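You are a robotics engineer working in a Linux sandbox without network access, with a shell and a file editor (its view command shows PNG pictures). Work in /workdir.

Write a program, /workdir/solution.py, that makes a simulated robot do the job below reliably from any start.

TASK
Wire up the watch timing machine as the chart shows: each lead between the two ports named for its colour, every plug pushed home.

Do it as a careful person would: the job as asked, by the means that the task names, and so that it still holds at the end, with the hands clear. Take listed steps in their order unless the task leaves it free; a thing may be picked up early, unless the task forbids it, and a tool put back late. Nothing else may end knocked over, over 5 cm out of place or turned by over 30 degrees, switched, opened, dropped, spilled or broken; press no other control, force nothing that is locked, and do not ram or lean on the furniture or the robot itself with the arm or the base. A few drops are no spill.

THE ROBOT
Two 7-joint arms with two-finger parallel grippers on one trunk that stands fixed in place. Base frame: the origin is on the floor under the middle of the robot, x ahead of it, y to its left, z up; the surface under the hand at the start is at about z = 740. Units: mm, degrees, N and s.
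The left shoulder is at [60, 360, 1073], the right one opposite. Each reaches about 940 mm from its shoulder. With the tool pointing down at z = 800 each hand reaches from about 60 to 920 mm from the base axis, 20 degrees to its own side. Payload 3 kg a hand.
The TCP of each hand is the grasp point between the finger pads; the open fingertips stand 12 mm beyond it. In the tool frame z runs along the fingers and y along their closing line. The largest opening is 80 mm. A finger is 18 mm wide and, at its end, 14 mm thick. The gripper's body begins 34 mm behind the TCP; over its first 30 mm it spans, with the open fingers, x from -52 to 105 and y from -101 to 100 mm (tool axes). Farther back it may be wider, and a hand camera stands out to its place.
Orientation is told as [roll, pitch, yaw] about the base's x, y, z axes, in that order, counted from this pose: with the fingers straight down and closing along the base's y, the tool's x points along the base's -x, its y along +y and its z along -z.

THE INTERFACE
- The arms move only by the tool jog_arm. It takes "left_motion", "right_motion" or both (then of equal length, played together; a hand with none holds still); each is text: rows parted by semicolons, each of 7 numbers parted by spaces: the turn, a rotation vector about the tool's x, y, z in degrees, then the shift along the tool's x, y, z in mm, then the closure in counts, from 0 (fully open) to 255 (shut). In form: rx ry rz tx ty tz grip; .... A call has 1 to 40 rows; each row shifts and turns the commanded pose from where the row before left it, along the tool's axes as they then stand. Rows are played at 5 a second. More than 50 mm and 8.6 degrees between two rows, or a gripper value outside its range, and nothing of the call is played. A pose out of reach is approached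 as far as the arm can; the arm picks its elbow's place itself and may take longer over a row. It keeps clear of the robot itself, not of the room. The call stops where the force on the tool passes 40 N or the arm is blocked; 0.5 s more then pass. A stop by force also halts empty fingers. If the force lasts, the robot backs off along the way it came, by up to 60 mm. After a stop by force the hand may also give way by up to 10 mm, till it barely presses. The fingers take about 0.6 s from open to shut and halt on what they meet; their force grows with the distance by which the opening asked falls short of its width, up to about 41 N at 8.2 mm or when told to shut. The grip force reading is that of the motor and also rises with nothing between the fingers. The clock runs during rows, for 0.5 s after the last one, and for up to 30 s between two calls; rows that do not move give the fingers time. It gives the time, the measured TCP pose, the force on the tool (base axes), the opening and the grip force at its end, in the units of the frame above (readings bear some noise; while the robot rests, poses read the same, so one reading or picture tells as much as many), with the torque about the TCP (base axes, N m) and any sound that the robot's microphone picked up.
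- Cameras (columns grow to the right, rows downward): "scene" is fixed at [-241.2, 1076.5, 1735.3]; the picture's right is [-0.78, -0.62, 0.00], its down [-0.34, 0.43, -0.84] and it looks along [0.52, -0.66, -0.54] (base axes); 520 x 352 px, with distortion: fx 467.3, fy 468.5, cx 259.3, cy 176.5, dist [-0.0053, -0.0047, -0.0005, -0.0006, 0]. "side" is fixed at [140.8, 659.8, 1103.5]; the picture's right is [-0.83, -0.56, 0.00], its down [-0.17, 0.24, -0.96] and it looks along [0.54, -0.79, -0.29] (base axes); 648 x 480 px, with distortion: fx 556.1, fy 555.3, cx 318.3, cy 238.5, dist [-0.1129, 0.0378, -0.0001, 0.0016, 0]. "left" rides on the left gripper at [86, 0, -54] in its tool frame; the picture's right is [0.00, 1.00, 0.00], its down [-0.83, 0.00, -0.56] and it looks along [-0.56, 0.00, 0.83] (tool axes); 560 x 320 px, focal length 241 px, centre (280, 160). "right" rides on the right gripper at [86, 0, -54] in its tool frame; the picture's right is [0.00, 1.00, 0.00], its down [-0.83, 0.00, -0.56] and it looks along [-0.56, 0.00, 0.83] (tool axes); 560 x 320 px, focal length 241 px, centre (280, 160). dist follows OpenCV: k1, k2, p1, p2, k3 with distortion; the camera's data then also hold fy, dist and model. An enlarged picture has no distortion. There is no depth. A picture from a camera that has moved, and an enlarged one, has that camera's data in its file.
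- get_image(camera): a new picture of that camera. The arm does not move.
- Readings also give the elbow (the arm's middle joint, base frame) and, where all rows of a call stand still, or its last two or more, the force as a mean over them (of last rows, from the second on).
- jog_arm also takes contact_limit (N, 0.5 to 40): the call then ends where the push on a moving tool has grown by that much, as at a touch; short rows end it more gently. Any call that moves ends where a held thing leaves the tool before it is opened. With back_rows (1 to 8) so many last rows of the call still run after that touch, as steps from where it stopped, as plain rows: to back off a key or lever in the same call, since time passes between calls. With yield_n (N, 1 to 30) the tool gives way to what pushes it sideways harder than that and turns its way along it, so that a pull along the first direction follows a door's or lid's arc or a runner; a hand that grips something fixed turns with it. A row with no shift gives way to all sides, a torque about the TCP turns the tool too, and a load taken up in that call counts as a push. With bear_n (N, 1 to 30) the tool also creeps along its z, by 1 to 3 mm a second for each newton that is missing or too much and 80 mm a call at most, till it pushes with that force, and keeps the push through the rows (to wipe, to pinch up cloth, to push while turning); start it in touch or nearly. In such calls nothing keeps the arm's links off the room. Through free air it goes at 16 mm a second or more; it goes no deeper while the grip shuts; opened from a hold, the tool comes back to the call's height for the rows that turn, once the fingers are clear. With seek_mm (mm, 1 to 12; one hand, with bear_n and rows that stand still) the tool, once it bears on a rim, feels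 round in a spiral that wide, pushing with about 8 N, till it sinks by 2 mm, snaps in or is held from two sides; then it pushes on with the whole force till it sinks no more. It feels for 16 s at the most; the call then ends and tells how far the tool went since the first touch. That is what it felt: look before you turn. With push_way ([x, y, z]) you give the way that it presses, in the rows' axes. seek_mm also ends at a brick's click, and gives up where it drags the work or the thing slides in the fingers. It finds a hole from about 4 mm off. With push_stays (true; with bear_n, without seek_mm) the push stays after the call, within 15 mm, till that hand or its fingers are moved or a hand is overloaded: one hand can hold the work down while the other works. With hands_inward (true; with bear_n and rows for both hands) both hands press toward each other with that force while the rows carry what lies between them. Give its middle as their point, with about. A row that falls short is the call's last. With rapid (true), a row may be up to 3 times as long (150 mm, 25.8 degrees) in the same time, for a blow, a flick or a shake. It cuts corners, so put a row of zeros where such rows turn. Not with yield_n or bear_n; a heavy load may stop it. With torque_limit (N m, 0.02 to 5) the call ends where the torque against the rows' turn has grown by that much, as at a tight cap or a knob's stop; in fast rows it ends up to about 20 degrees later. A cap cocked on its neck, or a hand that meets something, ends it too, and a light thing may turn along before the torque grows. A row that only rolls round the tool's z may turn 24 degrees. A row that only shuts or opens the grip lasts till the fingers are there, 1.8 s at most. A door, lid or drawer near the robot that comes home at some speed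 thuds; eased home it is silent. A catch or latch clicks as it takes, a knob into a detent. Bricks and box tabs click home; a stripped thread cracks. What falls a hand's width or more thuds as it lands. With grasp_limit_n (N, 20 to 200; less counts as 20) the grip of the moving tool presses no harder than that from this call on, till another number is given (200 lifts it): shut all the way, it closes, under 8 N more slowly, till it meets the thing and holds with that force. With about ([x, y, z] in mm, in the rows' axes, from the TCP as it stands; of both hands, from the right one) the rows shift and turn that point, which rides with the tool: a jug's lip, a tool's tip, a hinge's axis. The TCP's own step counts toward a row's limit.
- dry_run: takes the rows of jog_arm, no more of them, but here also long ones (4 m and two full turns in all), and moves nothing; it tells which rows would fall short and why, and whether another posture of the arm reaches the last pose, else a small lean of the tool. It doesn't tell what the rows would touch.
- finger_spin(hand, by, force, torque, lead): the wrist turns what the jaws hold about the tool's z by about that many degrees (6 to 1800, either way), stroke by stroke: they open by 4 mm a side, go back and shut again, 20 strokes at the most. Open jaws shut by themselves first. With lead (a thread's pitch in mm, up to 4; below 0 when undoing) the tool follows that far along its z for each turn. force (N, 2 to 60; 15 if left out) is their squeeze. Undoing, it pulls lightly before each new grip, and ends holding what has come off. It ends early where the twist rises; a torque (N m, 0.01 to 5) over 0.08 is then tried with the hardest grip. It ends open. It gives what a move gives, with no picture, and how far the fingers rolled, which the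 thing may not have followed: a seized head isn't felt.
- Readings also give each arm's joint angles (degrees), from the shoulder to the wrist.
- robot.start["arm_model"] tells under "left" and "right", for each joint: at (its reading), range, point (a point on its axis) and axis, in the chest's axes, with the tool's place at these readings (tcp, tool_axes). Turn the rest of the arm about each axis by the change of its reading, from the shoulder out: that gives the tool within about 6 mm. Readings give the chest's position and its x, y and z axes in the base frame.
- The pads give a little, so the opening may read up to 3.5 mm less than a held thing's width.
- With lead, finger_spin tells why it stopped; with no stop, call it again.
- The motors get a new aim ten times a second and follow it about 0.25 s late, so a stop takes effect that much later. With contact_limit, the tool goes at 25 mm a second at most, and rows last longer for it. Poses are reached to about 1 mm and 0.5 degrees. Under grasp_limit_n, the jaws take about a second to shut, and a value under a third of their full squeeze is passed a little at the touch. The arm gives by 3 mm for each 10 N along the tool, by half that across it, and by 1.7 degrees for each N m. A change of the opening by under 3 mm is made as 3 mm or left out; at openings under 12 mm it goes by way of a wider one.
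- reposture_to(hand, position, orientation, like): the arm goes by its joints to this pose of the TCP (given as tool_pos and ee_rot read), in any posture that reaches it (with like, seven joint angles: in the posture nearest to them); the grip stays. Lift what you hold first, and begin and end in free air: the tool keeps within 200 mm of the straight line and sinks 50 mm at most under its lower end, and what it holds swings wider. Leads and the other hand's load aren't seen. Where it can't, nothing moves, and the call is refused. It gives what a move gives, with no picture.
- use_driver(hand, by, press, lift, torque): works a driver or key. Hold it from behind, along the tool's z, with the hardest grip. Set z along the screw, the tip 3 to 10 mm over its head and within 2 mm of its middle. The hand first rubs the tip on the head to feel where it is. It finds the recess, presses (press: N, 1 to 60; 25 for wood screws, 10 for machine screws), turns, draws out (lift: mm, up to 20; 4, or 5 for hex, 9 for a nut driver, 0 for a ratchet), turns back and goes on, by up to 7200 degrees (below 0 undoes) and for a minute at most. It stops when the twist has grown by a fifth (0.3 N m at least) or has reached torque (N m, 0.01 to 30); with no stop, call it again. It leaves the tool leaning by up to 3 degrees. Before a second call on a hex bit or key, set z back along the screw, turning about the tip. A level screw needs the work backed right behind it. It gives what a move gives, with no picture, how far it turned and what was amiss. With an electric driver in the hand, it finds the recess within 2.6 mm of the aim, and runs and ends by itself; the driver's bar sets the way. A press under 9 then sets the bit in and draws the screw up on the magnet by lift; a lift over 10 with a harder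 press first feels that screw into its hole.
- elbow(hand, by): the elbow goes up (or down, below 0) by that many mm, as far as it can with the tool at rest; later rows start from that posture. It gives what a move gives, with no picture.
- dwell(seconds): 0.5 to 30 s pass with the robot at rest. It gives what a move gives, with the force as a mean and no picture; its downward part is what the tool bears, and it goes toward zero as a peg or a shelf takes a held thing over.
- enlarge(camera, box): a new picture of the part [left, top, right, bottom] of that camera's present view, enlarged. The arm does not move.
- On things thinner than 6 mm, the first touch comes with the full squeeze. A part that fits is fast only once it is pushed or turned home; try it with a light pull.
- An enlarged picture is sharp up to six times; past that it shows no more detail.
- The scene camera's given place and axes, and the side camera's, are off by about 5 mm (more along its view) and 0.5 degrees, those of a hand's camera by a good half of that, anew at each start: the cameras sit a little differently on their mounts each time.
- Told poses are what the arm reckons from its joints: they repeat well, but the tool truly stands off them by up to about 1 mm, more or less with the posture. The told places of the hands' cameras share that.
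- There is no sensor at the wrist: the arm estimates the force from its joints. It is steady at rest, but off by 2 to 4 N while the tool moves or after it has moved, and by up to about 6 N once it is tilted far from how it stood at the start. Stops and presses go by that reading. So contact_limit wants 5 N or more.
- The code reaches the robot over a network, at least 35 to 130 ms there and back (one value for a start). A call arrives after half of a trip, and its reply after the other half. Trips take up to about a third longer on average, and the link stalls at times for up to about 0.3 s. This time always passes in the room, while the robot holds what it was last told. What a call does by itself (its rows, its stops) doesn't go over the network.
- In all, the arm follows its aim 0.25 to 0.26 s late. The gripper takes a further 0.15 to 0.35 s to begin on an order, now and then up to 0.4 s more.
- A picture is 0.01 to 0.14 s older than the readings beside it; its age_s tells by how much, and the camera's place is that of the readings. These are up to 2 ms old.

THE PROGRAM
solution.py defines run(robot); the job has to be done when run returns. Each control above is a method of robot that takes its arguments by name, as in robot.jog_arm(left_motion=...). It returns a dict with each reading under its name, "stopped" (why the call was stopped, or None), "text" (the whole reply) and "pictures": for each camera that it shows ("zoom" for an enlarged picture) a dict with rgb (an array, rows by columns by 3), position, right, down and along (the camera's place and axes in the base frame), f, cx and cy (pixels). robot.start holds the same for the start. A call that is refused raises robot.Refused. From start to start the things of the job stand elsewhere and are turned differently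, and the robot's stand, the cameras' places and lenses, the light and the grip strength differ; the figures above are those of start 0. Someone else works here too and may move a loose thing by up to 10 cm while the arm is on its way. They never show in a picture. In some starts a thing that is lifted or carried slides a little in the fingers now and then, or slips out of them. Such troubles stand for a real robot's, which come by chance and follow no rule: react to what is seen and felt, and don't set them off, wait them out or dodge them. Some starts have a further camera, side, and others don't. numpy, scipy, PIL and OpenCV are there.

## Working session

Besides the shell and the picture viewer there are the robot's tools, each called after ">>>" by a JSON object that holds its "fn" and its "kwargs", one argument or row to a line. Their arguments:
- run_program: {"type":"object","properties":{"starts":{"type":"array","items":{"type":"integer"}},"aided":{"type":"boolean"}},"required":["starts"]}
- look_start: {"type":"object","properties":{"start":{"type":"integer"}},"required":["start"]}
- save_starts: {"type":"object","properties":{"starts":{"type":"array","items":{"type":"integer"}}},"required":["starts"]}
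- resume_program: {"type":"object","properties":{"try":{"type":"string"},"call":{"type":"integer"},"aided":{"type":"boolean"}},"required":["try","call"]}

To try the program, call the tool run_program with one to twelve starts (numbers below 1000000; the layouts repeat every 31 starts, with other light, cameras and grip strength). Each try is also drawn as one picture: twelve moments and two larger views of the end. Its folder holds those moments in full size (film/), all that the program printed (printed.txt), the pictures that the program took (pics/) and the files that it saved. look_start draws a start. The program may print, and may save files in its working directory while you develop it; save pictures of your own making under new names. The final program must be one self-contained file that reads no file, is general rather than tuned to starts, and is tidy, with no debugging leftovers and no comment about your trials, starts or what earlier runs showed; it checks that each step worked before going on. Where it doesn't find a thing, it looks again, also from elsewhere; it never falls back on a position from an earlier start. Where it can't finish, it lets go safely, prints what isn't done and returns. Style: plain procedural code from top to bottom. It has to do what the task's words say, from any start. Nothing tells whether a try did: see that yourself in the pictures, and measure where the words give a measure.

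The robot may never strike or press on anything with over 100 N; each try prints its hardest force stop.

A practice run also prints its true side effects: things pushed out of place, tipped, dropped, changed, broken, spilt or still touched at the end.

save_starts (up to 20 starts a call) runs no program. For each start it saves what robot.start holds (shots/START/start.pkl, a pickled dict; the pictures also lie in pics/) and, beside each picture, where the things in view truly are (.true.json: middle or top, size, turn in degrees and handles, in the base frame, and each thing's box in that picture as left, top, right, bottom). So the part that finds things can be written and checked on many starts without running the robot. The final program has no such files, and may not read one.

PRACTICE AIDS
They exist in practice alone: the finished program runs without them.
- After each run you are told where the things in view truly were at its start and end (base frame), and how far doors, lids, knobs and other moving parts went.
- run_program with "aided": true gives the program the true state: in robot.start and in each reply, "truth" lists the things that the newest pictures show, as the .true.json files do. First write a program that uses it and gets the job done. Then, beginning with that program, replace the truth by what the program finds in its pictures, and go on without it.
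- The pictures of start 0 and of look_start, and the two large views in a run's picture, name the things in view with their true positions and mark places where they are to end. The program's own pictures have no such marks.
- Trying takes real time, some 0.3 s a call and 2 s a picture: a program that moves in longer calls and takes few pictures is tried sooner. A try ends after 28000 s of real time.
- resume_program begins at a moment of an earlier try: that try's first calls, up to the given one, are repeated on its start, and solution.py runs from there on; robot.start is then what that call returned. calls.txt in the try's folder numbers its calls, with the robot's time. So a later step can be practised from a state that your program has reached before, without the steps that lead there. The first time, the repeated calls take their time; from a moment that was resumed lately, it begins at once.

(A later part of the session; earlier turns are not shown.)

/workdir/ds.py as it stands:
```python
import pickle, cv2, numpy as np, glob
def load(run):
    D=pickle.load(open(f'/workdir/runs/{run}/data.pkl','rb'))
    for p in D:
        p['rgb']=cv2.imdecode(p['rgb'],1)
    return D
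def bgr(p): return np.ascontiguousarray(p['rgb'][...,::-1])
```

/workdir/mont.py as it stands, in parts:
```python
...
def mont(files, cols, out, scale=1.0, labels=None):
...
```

```bash
cd /workdir; cat runs/008_start0/log.txt | cut -c1-220
```

```text
[2 3s] mount left True [ 0.9 -1.7  3.2]
[4 4s] mount right True [-2.1  0.2  0.7]
[8 10s] row0 (array([772. , -93.8,   0.8]), 0.9998787641525269)
[41 49s] row True [769.3 -95.    0.1] 740.4
[48 57s] === choose yellow CH 2 [696.1 -75.3 747.4] -4 of 11 / 12 pic 13
[53 66s] close right [696.3 -75.5 747.4] -6.2 q1.00 clutter 0.0 pic 14 err (array([2.2, 0.3, 0.4]), 1, 90)
[59 75s] pick (array([-2.2,  0. ,  8.4]), array([-1. , -0. ,  0.2])) touch -0.7006716362869838 gap 12.5
[69 90s] plug_in True hole (array([ 0. , -0.1,  1.3]), 1.043839454650879) [(np.float64(13.8), ''), (np.float64(8.5), ''), (np.float64(5.9), ''), (np.float64(-2.7), 'snap')] gap 12.5 F [-26.4  -3.6   4.2] pic 15
[78 102s] === choose red MIC 1 [617.2 112.1 747.4] -7 of 11 / 11 pic 16
[81 108s] close left [618.4 112.7 747.4] -10.0 q0.97 clutter 0.0 pic 18 err (array([0.3, 0.3, 0.4]), -2, 90)
[87 117s] pick (array([-2.9, -0. ,  8.5]), array([-1. ,  0. ,  0.2])) touch -1.000671636287052 gap 12.5
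[97 134s] plug_in True hole (array([ 0. , -0.1, -1.2]), 1.1128392219543457) [(np.float64(10.8), ''), (np.float64(10.0), ''), (np.float64(9.3), ''), (np.float64(-3.5), 'snap')] gap 12.5 F [-1.9 -0.3  1. ] pic 19
[105 143s] === choose red CH 1 [606.7  30.1 747.4] -32 of 9 / 10 pic 20
[109 151s] close right [608.5  30.9 747.4] -29.4 q1.00 clutter 0.75 pic 22 err (array([ 1.2, -1.1,  0.4]), 1, 90)
[117 163s] pick (array([-2.7,  0. ,  8.5]), array([-1. , -0. ,  0.2])) touch -0.500671636287052 gap 12.5
[126 178s] plug_in True hole (array([0. , 0. , 1.3]), 0.9961750507354736) [(np.float64(11.7), ''), (np.float64(1.3), 'snap')] gap 12.5 F [-1.5  1.2 -0.5] pic 23
[136 189s] === choose grey PRINTER [711.4 314.1 745.4] 4 of 9 / 9 pic 24
[141 198s] close left [711.1 314.1 745.4] 0.6 q1.00 clutter 0.0 pic 26 err (array([ 1.1, -0.9,  0.4]), 0, 90)
[148 209s] pick (array([-2.7,  0. , 10.5]), array([-1. ,  0. ,  0.2])) touch -1.100671636286961 gap 16.1
[156 220s] plug_in True hole (array([ 0. , -0.2, -0.8]), 0.9932917356491089) [(np.float64(7.5), ''), (np.float64(3.9), ''), (np.float64(1.2), ''), (np.float64(-1.5), 'snap')] gap 16.1 F [-2.4  2.3 -1.5] pic 27
[164 230s] === choose grey PRINT [709.9 210.3 745.4] -2 of 8 / 8 pic 28
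[168 237s] close left [711.9 210.3 745.4] 0.6 q1.00 clutter 0.0 pic 30 err (array([ 0.9, -0.7,  0.4]), 0, 90)
[174 247s] pick (array([-2.2, -0. , 10.3]), array([-1. , -0. ,  0.2])) touch -1.100671636286961 gap 16.1
[183 261s] plug_in True hole (array([ 0. , -0.3, -1. ]), 0.9410527944564819) [(np.float64(6.2), ''), (np.float64(4.6), ''), (np.float64(3.4), ''), (np.float64(-1.0), 'snap')] gap 16.1 F [-0.3  1.   0. ] pic 31
[192 272s] === choose blue MIC 4 [ 659.2 -244.9  747.4] -1 of 7 / 7 pic 33
[196 280s] close right [ 659.7 -245.2  747.4] 3.8 q0.99 clutter 0.0 pic 34 err (array([1.7, 0. , 0.4]), 3, 90)
[203 290s] pick (array([-2. ,  0. ,  8.5]), array([-1. , -0. ,  0.2])) touch -0.6006716362869611 gap 12.5
[212 306s] plug_in True hole (array([ 0. , -0.1,  1.1]), 0.906898021697998) [(np.float64(9.5), ''), (np.float64(6.2), ''), (np.float64(-1.8), 'snap')] gap 12.5 F [-2.4  0.4 -3.5] pic 35
[221 317s] === choose blue CH 4 [ 659.5 -160.2  747.4] 11 of 5 / 6 pic 37
[226 325s] close right [ 659.8 -160.8  747.4] 15.0 q1.00 clutter 0.0 pic 38 err (array([ 1.6, -0.5,  0.4]), 2, 90)
[233 335s] pick (array([-2.9,  0. ,  8.1]), array([-1. ,  0. ,  0.2])) touch -0.500671636287052 gap 12.5
[242 349s] plug_in True hole (array([ 0. , -0.1,  1.2]), 0.9740910530090332) [(np.float64(9.4), ''), (np.float64(-2.1), 'snap')] gap 12.5 F [-2.5 -0.1 -0.3] pic 39
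[250 358s] === choose green CH 3 [ 676.2 -122.9  747.4] -6 of 4 / 5 pic 41
[253 363s] close right [ 676.1 -123.2  747.4] -5.6 q1.00 clutter 0.0 pic 42 err (array([ 2. , -0. ,  0.4]), -1, 90)
[259 372s] pick (array([-2.5, -0. ,  8.5]), array([-1. , -0. ,  0.2])) touch -0.7006716362869838 gap 12.5
[267 385s] plug_in True hole (array([ 0. , -0.2,  1.2]), 1.0012449026107788) [(np.float64(14.3), ''), (np.float64(8.9), ''), (np.float64(6.4), ''), (np.float64(-2.7), 'snap')] gap 12.5 F [-24.1  -2.    0. ] pic 43
[276 396s] === choose black POWER UNIT [ 632.6 -430.   745.9] -136 of 4 / 4 pic 45
[280 404s] close right [ 645.1 -418.8  745.9] 31.9 q0.83 clutter 0.0 pic 46 err None
[287 414s] pick (array([-2.7,  0. ,  9.7]), array([-1. , -0. ,  0.2])) touch -0.6006716362869611 gap 10.6
[295 426s] plug_in True hole (array([-0. ,  0.4,  1.2]), 0.9019589424133301) [(np.float64(3.5), ''), (np.float64(-0.4), 'snap')] gap 10.6 F [-1.2 -0.2 -0.2] pic 47
[303 436s] === choose yellow MIC 2 [709.8   9.4 747.4] -2 of 2 / 3 pic 49
[307 443s] close left [705.1   6.  747.4] -3.8 q0.99 clutter 132.0 pic 50 err (array([ 1. , -0.9,  0.4]), 1, 90)
[310 448s] pick None touch 2.799328363713016 gap 23.0
[320 461s] === choose yellow MIC 2 [706.8   7.1 747.4] -4 of 2 / 3 pic 52
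[325 469s] close left [705.4   5.9 747.4] -2.5 q0.98 clutter 93.75 pic 53 err (array([ 0.3, -0.9,  0.4]), 2, 90)
[330 477s] pick None touch 2.5993283637129707 gap 23.3
[340 489s] === choose green MIC 3 [ 670.2 -211.4  747.4] -6 of 2 / 3 pic 55
[345 497s] close right [ 670.1 -211.2  747.4] -5.6 q0.98 clutter 49.0 pic 56 err (array([ 2.1, -0. ,  0.4]), -1, 87)
[350 504s] pick None touch 2.499328363712948 gap 22.8
[360 516s] === choose yellow MIC 2 [707.1   7.1 747.4] -2 of 2 / 3 pic 58
[364 523s] close left [706.    6.6 747.4] -5.6 q0.96 clutter 93.25 pic 59 err (array([ 0.9, -0.2,  0.4]), -1, 90)
[367 529s] pick None touch 1.999328363712948 gap 23.0
[376 540s] === choose green MIC 3 [ 670.6 -212.3  747.4] -5 of 2 / 3 pic 61
[380 546s] close right [ 670.4 -212.5  747.4] -3.1 q1.00 clutter 25.5 pic 62 err (array([ 1.4, -0.4,  0.4]), 2, 89)
[383 551s] pick None touch 2.499328363712948 gap 23.3
[392 561s] === choose green MIC 3 [ 675.9 -215.   747.4] -9 of 2 / 3 pic 64
[397 568s] close right [ 675.1 -214.8  747.4] -11.2 q1.00 clutter 0.25 pic 65 err (array([ 2. , -0.7,  0.4]), 0, 89)
[403 578s] pick (array([-1.9,  0. ,  8.1]), array([-1. ,  0. ,  0.2])) touch -0.6006716362869611 gap 12.5
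[411 592s] plug_in True hole (array([-0. ,  0.2,  1.2]), 0.9248665571212769) [(np.float64(15.0), ''), (np.float64(8.9), ''), (np.float64(7.7), ''), (np.float64(-2.9), 'snap')] gap 12.5 F [-1.2 -0.2 -1.7] pic 66
[419 601s] === choose yellow MIC 2 [707.2   7.  747.4] -2 of 1 / 2 pic 68
[424 610s] close left [705.8   6.2 747.4] -5.6 q0.97 clutter 91.75 pic 69 err (array([ 0.8, -0.7,  0.4]), -1, 90)
[429 618s] pick None touch 2.299328363713016 gap 23.0
[439 631s] === choose yellow MIC 2 [706.9   7.4 747.4] 0 of 1 / 2 pic 71
[444 639s] close left [705.7   6.  747.4] -2.5 q0.97 clutter 79.5 pic 72 err (array([ 0.7, -0.8,  0.4]), 2, 90)
[448 646s] pick None touch 2.299328363713016 gap 23.0
[458 658s] === choose yellow MIC 2 [706.8   7.2 747.4] -7 of 1 / 2 pic 74
[462 666s] close left [705.6   6.7 747.4] -7.5 q0.96 clutter 89.0 pic 75 err (array([ 0.6, -0.2,  0.4]), -2, 90)
[469 676s] pick (array([-2.2, -0. ,  8.1]), array([-1. , -0. ,  0.2])) touch 1.499328363712948 gap 12.5
[479 690s] plug_in False hole (array([ 0. , -0.2, -1.2]), 1.1810038089752197) [(np.float64(27.8), ''), (np.float64(27.3), ''), (np.float64(18.4), ''), (np.float64(18.3), '')] gap 12.2 F [-3.5  1.3  0.3] pic 76
[491 705s] === choose yellow MIC 2 [688.4  95.  747.4] 10 of 1 / 2 pic 77
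[495 712s] close left [690.   94.2 747.4] 11.9 q0.92 clutter 0.0 pic 79 err (array([1.8, 0.1, 0.4]), 1, 87)
[501 722s] pick (array([-2.9, -0. ,  8.2]), array([-1. , -0. ,  0.2])) touch -0.9006716362870293 gap 12.5
[509 734s] plug_in True hole (array([ 0. ,  0. , -1.2]), 1.169564127922058) [(np.float64(25.7), ''), (np.float64(-2.1), 'snap')] gap 12.5 F [-2.  -0.1  0.5] pic 80
[525 754s] === choose black 12 V [ 751.5 -456.8  745.9] 171 of 2 / 1 pic 84
[530 761s] close right [ 744.7 -445.5  745.9] 162.5 q0.64 clutter 1.25 pic 85 err None
[530 761s] Traceback (most recent call last):
  File "solution.py", line 685, in run
    try: _run(_Proxy(robot))
         ~~~~^^^^^^^^^^^^^^^
  File "solution.py", line 613, in run
    held = plug and pick(hand, plug)
                    ~~~~^^^^^^^^^^^^
  File "solution.py", line 639, in g
    r=f(*a,**k); after(r,*a,**k); return r
  File "solution.py", line 531, in pick
    move(hand, place - 45 * axes[:, 2], axes)
    ~~~~^^^^^^^^^^^^^^^^^^^^^^^^^^^^^^^^^^^^^
  File "solution.py", line 122, in move
    return play(hand, rows_to(hand, np.array(place, float), axes, step) + [row_text(hand)] * rest, **options)
  File "solution.py", line 110, in play
    reply = state['robot'].jog_arm(**{hand + '_motion': ';'.join(rows[first:first + 40])}, **options)
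  File "solution.py", line 677, in f
    r=v(**kw); _N[0]+=1
    return self._answer()
           ~~~~~~~~~~~~^^
Refused: 281.0 is not a number from 0 to 255

[530 761s] END done 11 real 761
```

```bash
cd /workdir; grep -E "close|pick" runs/008_start3/log.txt | cut -c1-130 | grep -B1 "pick None" | grep -v '^--' | head -8; grep -E "plug_in" runs/008_start3/log.txt | sed 's/np.float64//g' | cut -c1-170; python3 - <<'E'
from ds import *; from mont import mont
D=load('008_start0'); E=load('008_start3')
L=[(D,48),(D,50),(D,56),(D,84),(D,85),(D,76)]
k=[i for i,p in enumerate(E) if p['tag']=='look_closely']
L+=[(E,k[-1]),(E,k[-2]),(E,k[-1]-2)]
mont([bgr(X[i]) for X,i in L],3,'tmp/a.png',1,[i for _,i in L])
E
```

```text
[320 446s] close right [ 707.4 -366.4  745.8] 0.6 q0.91 clutter 0.0 pic 50 err None
[325 454s] pick None touch None gap 19.8
[391 550s] close left [691.6  58.  747.3] 0.0 q0.97 clutter 106.25 pic 61 err (array([ 1.6, -0.3,  0.3]), 2, 90)
[396 556s] pick None touch 10.25268528690242 gap 23.2
[409 572s] close right [ 675.6 -160.3  747.3] -15.6 q0.94 clutter 101.75 pic 64 err (array([1.4, 0.4, 0.3]), -3, 90)
[414 580s] pick None touch 2.552685286902374 gap 23.2
[456 641s] close left [693.9  58.9 747.3] 1.2 q0.96 clutter 125.25 pic 71 err (array([ 1.9, -0.3,  0.3]), 2, 90)
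[459 646s] pick None touch 2.8526852869024424 gap 22.8
[66 83s] plug_in False hole (array([0. , 0.2, 0.5]), 1.1486989259719849) [((16.5), ''), ((10.1), ''), ((9.9), ''), ((8.5), '')] gap 12.5 F [-0.7 -1.3 -0.5] pic 15
[96 126s] plug_in True hole (array([ 0. ,  0.1, -0.3]), 1.051455020904541) [((11.0), ''), ((9.7), ''), ((-1.9), 'snap')] gap 12.5 F [-0.4 -0.1 -0.1] pic 19
[126 169s] plug_in False hole (array([-0. , -0.2, -0.2]), 1.0457773208618164) [((10.1), ''), ((9.6), ''), ((9.7), ''), ((8.7), '')] gap 12.5 F [-1.4  1.7  0.6] pic 23
[156 212s] plug_in True hole (array([-0. , -0.2, -0.3]), 0.9030648469924927) [((5.9), ''), ((-0.6), 'snap')] gap 16.0 F [-3.8  0.1  2.1] pic 27
[189 257s] plug_in True hole (array([-0. , -0.2, -0.5]), 0.8399276733398438) [((11.2), ''), ((6.5), ''), ((2.2), 'snap')] gap 16.0 F [-2.6 -2.   0.4] pic 31
[218 298s] plug_in True hole (array([0. , 0.4, 1. ]), 0.9924525618553162) [((8.1), ''), ((5.5), ''), ((-3.0), 'snap')] gap 12.5 F [-3.  -1.  -1.1] pic 35
[246 339s] plug_in True hole (array([0. , 0.3, 0.8]), 0.930081307888031) [((9.5), ''), ((-1.9), 'snap')] gap 12.5 F [-2.6 -1.7 -0.1] pic 39
[275 382s] plug_in True hole (array([0. , 0.3, 0.7]), 1.0074055194854736) [((10.1), ''), ((8.1), ''), ((-1.6), 'snap')] gap 12.5 F [-2.   0.4 -1.2] pic 43
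[305 425s] plug_in True hole (array([0. , 0.1, 0.7]), 1.1321055889129639) [((15.6), ''), ((9.9), ''), ((8.7), ''), ((-2.6), 'snap')] gap 12.5 F [-0.8 -0.1 -2.3] pic 47
[351 493s] plug_in True hole (array([0. , 0.3, 0.6]), 1.1497464179992676) [((5.6), ''), ((3.7), ''), ((-0.8), 'snap')] gap 10.6 F [-2.8  1.1  0.5] pic 54
[378 531s] plug_in True hole (array([0. , 0.3, 0.9]), 0.8969433307647705) [((3.9), ''), ((-0.8), 'snap')] gap 10.6 F [-2.4 -1.1 -0.7] pic 58
[445 626s] plug_in True hole (array([-0. , -0.1, -0.2]), 1.0369685888290405) [((26.8), ''), ((26.4), ''), ((8.1), ''), ((-2.0), 'snap')] gap 12.5 F [-4.3  1.4  2.7] pic 6
[521 730s] plug_in False hole (array([0. , 0.2, 1.2]), 0.991753101348877) [((14.3), ''), ((9.2), ''), ((8.7), ''), ((7.8), '')] gap 12.5 F [-0.7 -0.5  0.5] pic 81
```

View /workdir/tmp/a.png

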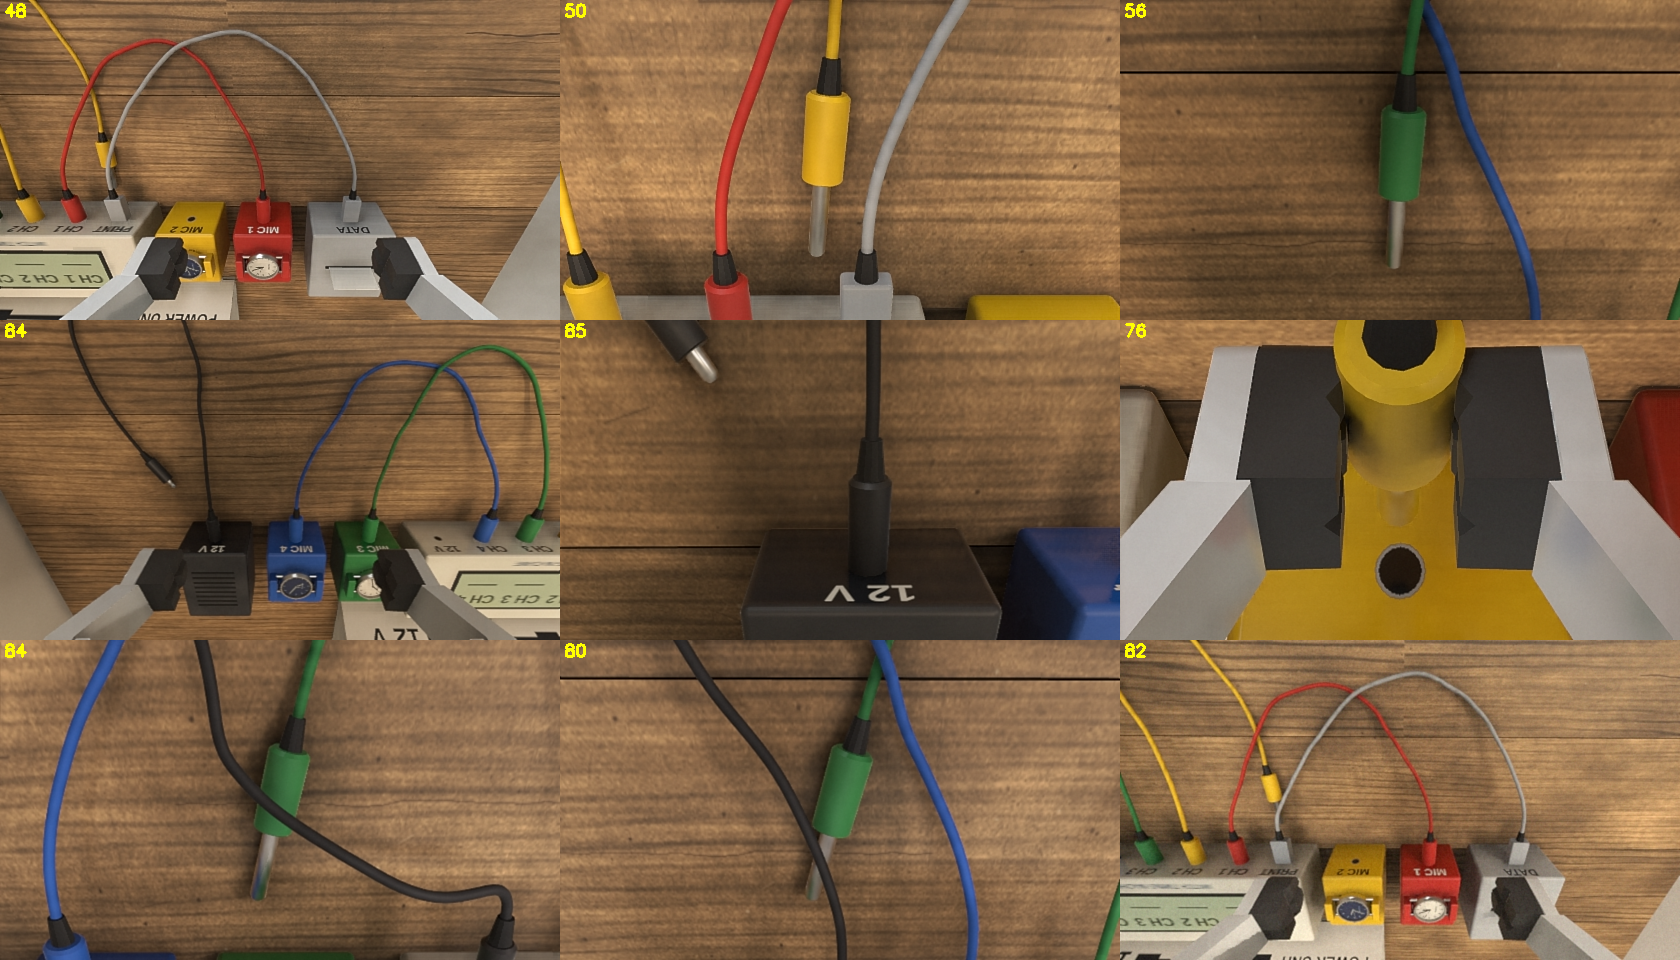

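```bash
cd /workdir && wc -l core.py wrap.py && cat core.py
```

```text
  626 core.py
   63 wrap.py
  689 total
"""Wire up the watch timing machine: every lead between its two ports, every plug pushed home."""
import cv2
import numpy as np
from scipy.spatial.transform import Rotation

# The chart, in the order of work: the kind of plug on each lead and the two ports that it joins.
CHART = {
    'yellow': ('jack', ('MIC 2', 'CH 2')),
    'red': ('jack', ('MIC 1', 'CH 1')),
    'grey': ('flat', ('PRINTER', 'PRINT')),
    'blue': ('jack', ('CH 4', 'MIC 4')),
    'green': ('jack', ('CH 3', 'MIC 3')),
    'black': ('barrel', ('12 V', 'POWER UNIT')),
}
# How far each port lies to the left of the machine's middle, along the row of boxes (mm).
PORT_OFFSET = {'PRINTER': 360, 'MIC 1': 268, 'MIC 2': 190, 'PRINT': 115, 'CH 1': 69, 'CH 2': 23,
               'CH 3': -23, 'CH 4': -69, '12 V': -115, 'MIC 3': -190, 'MIC 4': -268, 'POWER UNIT': -354}
STAND_COLOUR = {'MIC 1': 'red', 'MIC 2': 'yellow', 'MIC 3': 'green', 'MIC 4': 'blue'}
PORT_HEIGHT = 34.0
BOX_HEIGHT = 80.0
# Half width and half height of a plug's body, the length of its pin, and the half sizes of its hole.
PLUG = {
    'jack': {'wide': 7.0, 'high': 7.0, 'pin': 30.0, 'hole': (3.6, 3.6)},
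    'flat': {'wide': 8.5, 'high': 5.0, 'pin': 9.0, 'hole': (6.5, 2.8)},
    'barrel': {'wide': 5.5, 'high': 5.5, 'pin': 9.5, 'hole': (3.15, 3.15)},
}
BODY = 14.0  # half the length of a plug's body
SIDE = {'left': 1, 'right': -1}
LEAN = 12.0  # the fingers lean forward by this much, which keeps the hand above the boxes
UP = np.array([0.0, 0.0, 1.0])

state = {}


# ---------------------------------------------------------------- geometry

def orient(lean=0.0, yaw=0.0):
    """Tool axes for fingers that lean forward by `lean` and face along `yaw`."""
    return axes_of([0.0, -lean, yaw])


def axes_of(rpy):
    return Rotation.from_euler('xyz', rpy, degrees=True).as_matrix() @ np.diag([-1.0, 1.0, -1.0])


def ahead(yaw):
    a = np.radians(yaw)
    return np.stack([np.cos(a), np.sin(a), 0 * a], -1)


def wrap(angle):
    return (angle + 180.0) % 360.0 - 180.0


def grid(*axes):
    return np.stack(np.meshgrid(*axes, indexing='ij'), -1)


def pairs(*axes):
    return grid(*axes).reshape(-1, len(axes)).astype(float)


def best_fit(score, guess, span, first=7, levels=5):
    """Coarse to fine search for the parameters, within guess +- span, that score highest."""
    best, span = np.array(guess, float), np.array(span, float)
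    counts = np.broadcast_to(first, best.shape)
    for _ in range(levels):
        trials = best + pairs(*[np.linspace(-s, s, n) for s, n in zip(span, counts)])
        scores = score(trials)
        best = trials[scores.argmax()]
        span, counts = span * 2.0 / (counts - 1), np.full(best.shape, 5)
    return best, float(scores.max())


# ---------------------------------------------------------------- motion

def pose(hand):
    reply = state['reply']
    return np.array(reply[hand + '_tool_pos']), axes_of(reply[hand + '_ee_rot'])


def force(hand):
    return np.array(state['reply'][hand + '_contact_force'])


def gap(hand):
    return state['reply'][hand + '_finger_gap']


def row_text(hand, turn=(0, 0, 0), shift=(0, 0, 0)):
    closure = round(255 * (1 - state['opening'][hand] / 80))
    return ' '.join('%.3f' % v for v in (*turn, *shift)) + ' %d' % closure


def rows_to(hand, place, axes, step):
    here, facing = state['aim'][hand]
    turn = Rotation.from_matrix(facing.T @ axes).as_rotvec(degrees=True)
    count = int(max(1, np.ceil(np.linalg.norm(place - here) / step), np.ceil(np.linalg.norm(turn) / 6)))
    rows = []
    for _ in range(count):
        rows.append(row_text(hand, turn / count, facing.T @ (place - here) / count))
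        facing = facing @ Rotation.from_rotvec(turn / count, degrees=True).as_matrix()
    state['aim'][hand] = (place, axes)
    return rows


def play(hand, rows, **options):
    """Play rows; True if they ran to their end."""
    for first in range(0, len(rows), 40):
        reply = state['robot'].jog_arm(**{hand + '_motion': ';'.join(rows[first:first + 40])}, **options)
        state['reply'] = reply
        state['heard'] += str(reply.get('heard', ''))
        if reply['stopped']:
            state['aim'][hand] = (pose(hand)[0], state['aim'][hand][1])
            return False
    return True


def move(hand, place, axes=None, step=40.0, rest=0, **options):
    """Move straight to a pose; True if nothing stopped the hand."""
    axes = state['aim'][hand][1] if axes is None else axes
    return play(hand, rows_to(hand, np.array(place, float), axes, step) + [row_text(hand)] * rest, **options)


def nudge(hand, by, **options):
    return move(hand, state['aim'][hand][0] + by, **options)


def settle_at(hand, place, axes, **options):
    """Move to a pose in free air and take out what error is left."""
    if not move(hand, place, axes, rest=2, **options):
        return False
    for _ in range(2):
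        here, facing = pose(hand)
        miss = np.linalg.norm(here - place)
        twist = np.degrees(Rotation.from_matrix(facing.T @ axes).magnitude())
        if miss < 0.7 and twist < 0.5 or miss > 15:
            break
        state['aim'][hand] = (here, facing)
        move(hand, place, axes, rest=2)
    return np.linalg.norm(pose(hand)[0] - place) < 3


def set_opening(hand, opening):
    state['opening'][hand] = opening
    play(hand, [row_text(hand)])


def travel(hand, place, axes):
    """Take an empty hand to a pose by way of the free air above the boxes."""
    here = state['aim'][hand][0]
    safe = state['table'] + BOX_HEIGHT + 25
    if here[2] < safe - 1:
        move(hand, [here[0], here[1], safe])
    if place[2] < safe:
        move(hand, [place[0], place[1], safe], axes)
    return settle_at(hand, np.array(place, float), axes)


def park(hand):
    move(hand, [520, SIDE[hand] * 400, state['table'] + 220], orient())


def other(hand):
    return 'left' if hand == 'right' else 'right'


def stretch(hand, place):
    return np.hypot(place[0] - 60, place[1] - SIDE[hand] * 360)


def hand_for(*places):
    return min(SIDE, key=lambda hand: max(stretch(hand, place) for place in places))


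# ---------------------------------------------------------------- pictures

def snap(hand, box=None):
    """A picture from a hand's camera, whole or enlarged, with the camera's corrected place."""
    if box is None:
        reply = state['robot'].get_image(camera=hand)
    else:
        reply = state['robot'].enlarge(camera=hand, box=[int(round(v)) for v in box])
    pic = dict(reply['pictures'][hand if box is None else 'zoom'])
    pic['tcp'], pic['tool'] = pose(hand)
    pic['eye'] = np.array(pic['position']) + pic['tool'] @ state['mount'][hand]
    pic['axes'] = np.array([pic['right'], pic['down'], pic['along']]).T
    return pic


def project(pic, points):
    q = (np.asarray(points, float) - pic['eye']) @ pic['axes']
    depth = np.maximum(q[..., 2], 1e-3)
    return pic['cx'] - 0.5 + pic['f'] * q[..., 0] / depth, pic['cy'] - 0.5 + pic['f'] * q[..., 1] / depth


def sample(pic, image, points):
    """The values of an image at the places where points of the room are seen; 0 outside it."""
    u, v = project(pic, points)
    u_rows, v_rows = (np.pad(c.ravel(), (0, -c.size % 1024)).reshape(-1, 1024).astype(np.float32) for c in (u, v))
    values = cv2.remap(image, u_rows, v_rows, cv2.INTER_LINEAR)
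    return values.reshape(-1, *image.shape[2:])[:u.size].reshape(u.shape + image.shape[2:])


def on_level(pic, z):
    """For each pixel, the point at height z that it looks at."""
    v, u = np.indices(pic['rgb'].shape[:2]) + 0.5
    rays = np.stack([(u - pic['cx']) / pic['f'], (v - pic['cy']) / pic['f'], np.ones(u.shape)], -1) @ pic['axes'].T
    return pic['eye'] + rays * ((z - pic['eye'][2]) / np.minimum(rays[..., 2], -1e-3))[..., None]


def blur(image, sigma):
    return cv2.GaussianBlur(np.asarray(image, np.float32), (0, 0), sigma)


def brightness(pic, sigma):
    return blur(np.log(pic['rgb'].mean(2) + 12.0), sigma)


def ramp(value, low, high):
    return np.clip((value - low) / (high - low), 0, 1).astype(np.float32)


def add_colours(pic):
    """Rate each pixel for each lead's colour, judged against the wood of the bench."""
    rgb = blur(pic['rgb'], 0.8) + 4
    ground = on_level(pic, state['table'])
    bench = (ground[..., 0] < state['row'][0] - 10) & (np.abs(ground[..., 1]) < 560)
    if bench.mean() < 0.1:
        bench[:] = True
    a, b = np.log(rgb[..., 0] / rgb[..., 1]), np.log(rgb[..., 2] / rgb[..., 1])
    a, b = a - np.median(a[bench]), b - np.median(b[bench])
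    light = np.log(rgb.mean(2))
    wood = (np.hypot(a, b) < 0.12) & bench
    reach = 10 * pic['f'] / (pic['eye'][2] - state['table'])
    light -= (blur(light * wood, reach) + 0.02 * np.median(light[bench])) / (blur(wood, reach) + 0.02)
    cold = 0.8 * b - 0.6 * a
    maps = {'red': ramp(a, 0.2, 0.5) * ramp(b, -0.4, -0.2),
            'yellow': ramp(-b, 0.25, 0.6) * ramp(a, -0.4, -0.25),
            'green': ramp(-a, 0.25, 0.55) * ramp(-b - 0.3 * a, 0.0, 0.2),
            'blue': ramp(cold, 0.5, 0.75) * ramp(b, 0.25, 0.45)}
    plain = 1 - np.max(list(maps.values()), 0)
    maps['grey'] = plain * ramp(cold, 0.12, 0.28) * ramp(light, -0.25, 0.0)
    maps['black'] = plain * ramp(2 * cold - light, 0.5, 0.9) * ramp(-light, 0.15, 0.35)
    pic['colour'] = maps
    return pic


def calibrate(hand):
    """Find how the camera sits on the hand from the edges of the pads on the open fingers."""
    state['mount'][hand] = np.zeros(3)
    pic = snap(hand, [130, 150, 430, 320])
    light = brightness(pic, 1.5)
    half = gap(hand) / 2
    edge = np.concatenate([np.linspace([9, half + 9.4, -4.5], [9, half + 9.4, 6], 8),
                           np.linspace([7, half + 7.9, -6.1], [-1, half + 7.9, -6.1], 8)])

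    def score(mounts):
        total = 0
        for side in (1, -1):
            for outward in (1, -1):
                points = (edge + [0, 0.4 * outward, 0]) * [1, side, 1]
                seen = (points - mounts[:, None]) @ pic['tool'].T + pic['tcp']
                total = total + outward * sample(pic, light, seen).mean(1) / 2
        return total

    mount, contrast = best_fit(score, [0, 0, 0], [12, 8, 12], (35, 25, 35))
    if contrast > 0.2:
        state['mount'][hand] = mount
    return contrast > 0.2


# ---------------------------------------------------------------- the row of boxes and its ports

def row_point(row, along, height, before=0.0):
    """A point `along` the row to the left, `height` over the bench and `before` the boxes' fronts."""
    row = np.asarray(row, float)
    return (row * [1, 1, 0] + ahead(row[..., 2] + 90) * np.asarray(along)[..., None]
            - ahead(row[..., 2]) * np.asarray(before)[..., None] + UP * (state['table'] + np.asarray(height))[..., None])


def port_place(port):
    return row_point(state['row'], PORT_OFFSET[port], PORT_HEIGHT)


def before_boxes(points):
    return (row_point(state['row'], 0, 0) - points) @ ahead(state['row'][2])


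def find_row(pics):
    """Place the row roughly by the coloured fronts of the microphone stands."""
    front = pairs(np.linspace(-25, 25, 5), [4, 14, 24])
    foot = pairs(np.linspace(-25, 25, 5), [4, 10])
    flank = pairs([-38, 38], [4, 10, 16])

    def score(rows):
        rows, total = rows[:, None], 0
        for port, colour in STAND_COLOUR.items():
            at, seen = PORT_OFFSET[port], 0
            for pic in pics:
                own = pic['colour'][colour]
                seen = np.maximum(seen, sample(pic, own, row_point(rows, at + front[:, 0], front[:, 1])).mean(1)
                                  - sample(pic, own, row_point(rows, at + foot[:, 0], 0, foot[:, 1])).mean(1)
                                  - sample(pic, own, row_point(rows, at + flank[:, 0], flank[:, 1])).mean(1) / 2)
            total = total + seen / 4
        return total

    return best_fit(score, [760, -40, 0], [96, 260, 9], (25, 53, 7), 4)


def find_hole(pic, kind, guess, span):
    """The middle of a port's hole, on the boxes' front plane near `guess`, and its contrast."""
    turn = np.radians(np.arange(24) * 15 - 37.5)
    out = np.stack([np.cos(turn), np.sin(turn)], 1)
    if kind == 'flat':
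        rim = out / np.abs(out).max(1, keepdims=True) * PLUG[kind]['hole']
        out = np.sign(out) * (np.abs(out) > 0.707)
    else:
        rim = out * PLUG[kind]['hole']
    face = np.array([ahead(state['row'][2] + 90), UP])
    light = brightness(pic, max(0.7, 0.2 * pic['f'] / np.linalg.norm(guess - pic['eye'])))

    def score(shifts):
        outer, inner = (sample(pic, light, guess + (shifts[:, None] + rim + out * by) @ face) for by in (0.4, -0.5))
        quarters = np.where(outer * inner > 0, outer - inner, 0).reshape(len(shifts), 4, 6).mean(2)
        return (quarters.mean(1) + quarters.min(1)) / 2

    shift, contrast = best_fit(score, [0, 0], span, [int(4 * s) + 1 for s in span])
    return guess + shift @ face, contrast


def measure_row():
    """Find the row, then fix it and the bench's height from ports seen from above and from ahead."""
    pics = look_over(600)
    row, quality = find_row(pics)
    if quality < 0.45:
        row, quality = find_row(look_over(500) + look_over(660))
    if quality < 0.45:
        return False
    state['row'] = row
    seen = []
    for port in ('MIC 1', 'MIC 2', 'MIC 3', 'MIC 4'):
        guess = port_place(port)
        hand = hand_for(guess)
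        park(other(hand))
        lines, sums = np.zeros((3, 3)), np.zeros(3)
        for back, rise, lean in ((30, 85, 5), (85, 50, 25)):
            travel(hand, guess - back * ahead(row[2]) + rise * UP, orient(lean, row[2]))
            pic = zoom_on(hand, guess, 3)
            hole, contrast = find_hole(pic, 'jack', guess, (10, 8))
            if contrast > 0.15:
                ray = (hole - pic['eye']) / np.linalg.norm(hole - pic['eye'])
                across = np.eye(3) - np.outer(ray, ray)
                lines, sums = lines + across, sums + across @ pic['eye']
        if np.linalg.eigvalsh(lines)[0] > 0.02:
            seen.append([PORT_OFFSET[port], *np.linalg.solve(lines, sums)])
    seen = np.array(seen)
    if len(seen) < 3:
        return False
    slope, middle = np.polyfit(seen[:, 0], seen[:, 1:3], 1)
    state['row'] = np.array([*middle, np.degrees(np.arctan2(-slope[0], slope[1]))])
    state['table'] = np.median(seen[:, 3]) - PORT_HEIGHT
    return True


def zoom_on(hand, point, times):
    """An enlarged picture round a point of the room."""
    tcp, tool = pose(hand)
    q = tool.T @ (point - tcp) - [86, 0, -54] - state['mount'][hand]
    depth = q @ [-0.56, 0, 0.83]
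    half = np.array([280, 160]) / times
    middle = np.array([280, 160]) + 241 * np.array([q[1], q @ [-0.83, 0, -0.56]]) / depth
    middle = np.clip(middle, half, np.array([560, 320]) - half)
    return snap(hand, [*(middle - half), *(middle + half)])


def look_over(x, y=190):
    """A picture of the bench from each hand, with its camera over x."""
    for hand in sorted(SIDE, key=lambda h: SIDE[h] * pose(h)[0][1]):
        travel(hand, [x + 75, SIDE[hand] * y, state['table'] + 175], orient(-8))
    return [add_colours(snap(hand)) for hand in SIDE]


# ---------------------------------------------------------------- loose plugs

def plug_score(pic, colour, poses, z):
    """How well plugs at poses (x, y, yaw), with their axes at height z, match the picture."""
    kind = CHART[colour][0]
    size = PLUG[kind]
    middle = np.column_stack([poses[:, :2], np.full(len(poses), z)])
    along, across = ahead(poses[:, 2]), ahead(poses[:, 2] + 90)
    slant = (middle - pic['eye']) / (pic['eye'][2] - z)
    long = BODY + 0.7 * size['high'] * np.abs((slant * along).sum(1))
    sideways = np.abs((slant * across).sum(1))
    wide = size['wide'] + size['high'] * sideways if kind == 'flat' else size['wide'] * np.hypot(1, sideways)

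    def mean(shade, lengths, widths, beyond=0.0, beside=0.0):
        s, w = pairs(lengths, widths).T
        s, w = s * long[:, None] + np.sign(s) * beyond, w * wide[:, None] + np.sign(w) * beside
        points = middle[:, None] + s[..., None] * along[:, None] + w[..., None] * across[:, None]
        return sample(pic, pic['colour'][shade], points).mean(1)

    length, ends = np.linspace(-0.8, 0.8, 7), [-1] if kind == 'flat' else [-1, 1]
    fill = mean(colour, length, [-0.5, 0, 0.5]) - mean(colour, length, [-1, 1], beside=3)
    sides = mean(colour, length, [-1, 1], beside=-1) - mean(colour, length, [-1, 1], beside=1)
    caps = mean(colour, ends, [-0.75, 0.75], beyond=-1.5) - mean(colour, ends, [-0.75, 0.75], beyond=1.5)
    tail = np.minimum(mean('black', [-1.3, -1.45, -1.6], [0]) - mean('black', [1.9, 2.0, 2.1], [0]) / 2,
                      mean(colour, [-1.9, -2.0, -2.1], [0]) + 0.4)
    return 0.35 * fill + 0.2 * sides + 0.2 * caps + 0.25 * tail


def find_plugs(pic, colour):
    """The plugs of one colour that lie on the bench in a picture."""
    size = PLUG[CHART[colour][0]]
    z = state['table'] + size['high']
    xs = np.arange(pic['eye'][0] - 150, state['row'][0] + 30)
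    ys = np.arange(pic['eye'][1] - 320, pic['eye'][1] + 320)
    points = grid(xs, ys, [z])[:, :, 0]
    thick = blur(sample(pic, pic['colour'][colour], points) * (before_boxes(points) > 3), 0.6 * size['wide'])
    plugs = []
    for _ in range(8):
        peak = points.reshape(-1, 3)[thick.argmax()]
        if thick.max() < 0.45:
            break
        thick[np.linalg.norm(points - peak, axis=2) < 13] = 0
        fit, quality = best_fit(lambda poses: plug_score(pic, colour, poses, z),
                                [peak[0], peak[1], 0], [9, 9, 180], (10, 10, 37))
        place = np.array([fit[0], fit[1], z])
        if quality > 0.5 and before_boxes(place) > 4 and not shows_seated(pic, colour, place):
            plugs.append({'colour': colour, 'place': place, 'yaw': wrap(fit[2]), 'quality': quality, 'pic': pic})
    return distinct(plugs, 'quality')


def distinct(plugs, key):
    kept = []
    for plug in sorted(plugs, key=lambda p: -p[key]):
        if all(np.linalg.norm(plug['place'] - k['place']) > 13 for k in kept if k['colour'] == plug['colour']):
            kept.append(plug)
    return kept


def shows_seated(pic, colour, place):
    """Whether what seems to lie at `place` is a plug of that colour that sits in its port."""
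    for port in CHART[colour][1]:
        if port in state['done']:
            ray = port_place(port) - BODY * ahead(state['row'][2]) - pic['eye']
            if np.linalg.norm(pic['eye'] + ray * (place[2] - pic['eye'][2]) / ray[2] - place) < 20:
                return True
    return False


def clutter(plug):
    """The area (mm2) of leads and plugs where the fingers would come down beside a plug."""
    pic, wide = plug['pic'], PLUG[CHART[plug['colour']][0]]['wide']
    frame = np.array([ahead(plug['yaw']), ahead(plug['yaw'] + 90)])
    offsets = grid(np.arange(-20, 20, 0.5), np.arange(-36, 36, 0.5))
    points = plug['place'] - 3 * UP + offsets @ frame
    under = (offsets[..., 0] > -14) & (offsets[..., 0] < 9) & (np.abs(offsets[..., 1]) < wide + 20)
    found = np.zeros(under.shape, bool)
    for colour, shade in pic['colour'].items():
        there = (sample(pic, shade, points) > 0.5).astype(np.uint8)
        if colour in ('black', 'grey'):
            there = cv2.morphologyEx(there, cv2.MORPH_OPEN, np.ones((5, 5), np.uint8))
        own = colour in (plug['colour'], 'black', 'grey')
        found |= (there > 0) & (np.abs(offsets[..., 1]) > (wide + 4 if own else 0))
    return (found & under).sum() / 4


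def open_ports(colour):
    return [port for port in CHART[colour][1] if port not in state['done']]


def survey():
    """All loose plugs in sight, looking from more places while none is found."""
    wanted = [colour for colour in CHART if open_ports(colour)]
    plugs = []
    for x, y in ((600, 190), (600, 380), (470, 190), (470, 380), (660, 130), (340, 250)):
        for pic in look_over(x, y):
            for colour in wanted:
                for plug in find_plugs(pic, colour):
                    plug['trust'] = plug['quality'] - np.linalg.norm(plug['place'] - pic['eye']) / 1000
                    plugs.append(plug)
        if plugs:
            break
    return distinct(plugs, 'trust')


def choose(plugs):
    """The plug to take next and its port."""
    choices = []
    for plug in plugs:
        colour = plug['colour']
        ports = open_ports(colour)
        mates = [p['place'][1] for p in plugs if p['colour'] == colour and p is not plug]
        divide = np.mean(mates or [port_place(port)[1] for port in ports])
        port = ports[0] if plug['place'][1] > divide else ports[-1]
        cost = (list(CHART).index(colour) + 10 * (clutter(plug) > 10) + 4 * state['tries'][colour]
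                + np.linalg.norm(plug['place'] - port_place(port)) / 1000)
        choices.append((cost, plug, port))
    return min(choices, key=lambda choice: choice[0])[1:]


def look_closely(hand, plug):
    """The same plug as seen from close by, or None."""
    place = plug['place']
    travel(hand, [place[0] + 35, place[1], state['table'] + 115], orient())
    near = find_plugs(add_colours(zoom_on(hand, place, 2)), plug['colour'])
    near = [p for p in near if np.linalg.norm(p['place'] - place) < 25]
    return min(near, key=lambda p: np.linalg.norm(p['place'] - place), default=None)


# ---------------------------------------------------------------- taking a plug

def clears_boxes(place, axes):
    corners = np.array([[x, y, -34] for x in (-31, 31) for y in (-102, 102)]
                       + [[108, y, -34] for y in (-20, 20)] + [[x, y, 12] for x in (-9, 9) for y in (-32, 32)])
    return before_boxes(place + corners @ axes.T).min() > 4


def pick(hand, plug):
    """Grip a plug by its body and lift it; returns its middle and its direction in the tool's axes."""
    size = PLUG[CHART[plug['colour']][0]]
    for yaw in np.linspace(plug['yaw'], state['row'][2], 40):
        axes = orient(LEAN, yaw)
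        spot = plug['place'] - 2.5 * ahead(plug['yaw'])
        place = spot - axes[:, 2] * (state['table'] + 14.4 - spot[2]) / -axes[2, 2]
        if clears_boxes(place, axes):
            break
    askew = np.radians(abs(yaw - plug['yaw']))
    state['opening'][hand] = 2 * size['wide'] / np.cos(askew) + 18 * np.tan(askew) + 9
    move(hand, place - 45 * axes[:, 2], axes)
    settle_at(hand, place - 12 * axes[:, 2], axes)
    if move(hand, place - 3.5 * UP, step=2.5, contact_limit=5):
        return None
    touch = pose(hand)[0][2]
    state['touch'] = touch - place[2]
    if touch > place[2] + 1.6:
        return None
    move(hand, [place[0], place[1], touch + 0.9], rest=1)
    set_opening(hand, 0)
    if abs(gap(hand) - (2 * size['wide'] - 1)) > 1.5:
        return None
    tcp, tool = pose(hand)
    middle = spot + 2.5 * ahead(yaw)
    middle[2] = touch - 13.6 + size['high']
    held = tool.T @ (middle - tcp) * [1, 0, 1], tool.T @ ahead(yaw) * [1, 0, 1]
    nudge(hand, 48 * UP, step=15)
    return held


def let_go(hand):
    set_opening(hand, min(80, gap(hand) + 9))
    nudge(hand, 60 * UP, step=20)


# ---------------------------------------------------------------- plugging in

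def pose_for(held, kind, tip):
    """The tool's pose that puts the held plug's tip at `tip`, square to the boxes' fronts."""
    middle, direction = held
    axes = orient(np.degrees(np.arctan2(direction[2], -direction[0])), state['row'][2])
    return tip - axes @ (middle + direction * (BODY + PLUG[kind]['pin'])), axes


def plug_in(hand, colour, port, held):
    kind = CHART[colour][0]
    inward = ahead(state['row'][2])
    hole = port_place(port)
    place, axes = pose_for(held, kind, hole - 28 * inward)
    move(hand, [place[0], place[1], state['aim'][hand][0][2]], axes, step=15)
    settle_at(hand, place, axes)
    pic = snap(hand, [210, 230, 350, 320])
    state['inhand'] = pic
    hole, contrast = find_hole(pic, kind, hole, (5, 4))
    state['hole'] = hole - port_place(port), contrast
    settle_at(hand, *pose_for(held, kind, hole - 3 * inward))
    home = pose_for(held, kind, hole + PLUG[kind]['pin'] * inward)[0]
    state['heard'] = ''
    state['push'] = []
    for limit in (8, 14, 20, 28):
        move(hand, home + 12 * inward, step=2, contact_limit=limit)
        short = (home - pose(hand)[0]) @ inward
        state['push'].append((round(short, 1), state['heard']))
        if 'snap' in state['heard']:
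            break
        if short > PLUG[kind]['pin'] - 2 and limit > 10:
            break
    return 'snap' in state['heard']


def run(robot):
    state.update(robot=robot, reply=robot.start, table=740.0, row=np.array([760.0, 0.0, 0.0]), heard='',
                 opening=dict.fromkeys(SIDE, 80.0), mount=dict.fromkeys(SIDE, np.zeros(3)), done=set(),
                 tries=dict.fromkeys(CHART, 0))
    state['aim'] = {hand: pose(hand) for hand in SIDE}
    for hand in SIDE:
        park(hand)
        calibrate(hand)
    if not measure_row():
        print('Not done: the row of boxes was not found.')
        return
    for _ in range(20):
        if len(state['done']) == len(PORT_OFFSET):
            break
        plugs = survey()
        if not plugs:
            break
        plug, port = choose(plugs)
        colour = plug['colour']
        hand = hand_for(plug['place'], port_place(port))
        park(other(hand))
        plug = look_closely(hand, plug)
        held = plug and pick(hand, plug)
        if held and plug_in(hand, colour, port, held):
            state['done'].add(port)
        else:
            state['tries'][colour] += 1
            if held:
                nudge(hand, [-50, 0, 0])
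                nudge(hand, [0, 0, -25])
        if plug:
            let_go(hand)
        state['opening'][hand] = 80
    for hand in SIDE:
        park(hand)
    print('Not done:', set(PORT_OFFSET) - state['done'])
```

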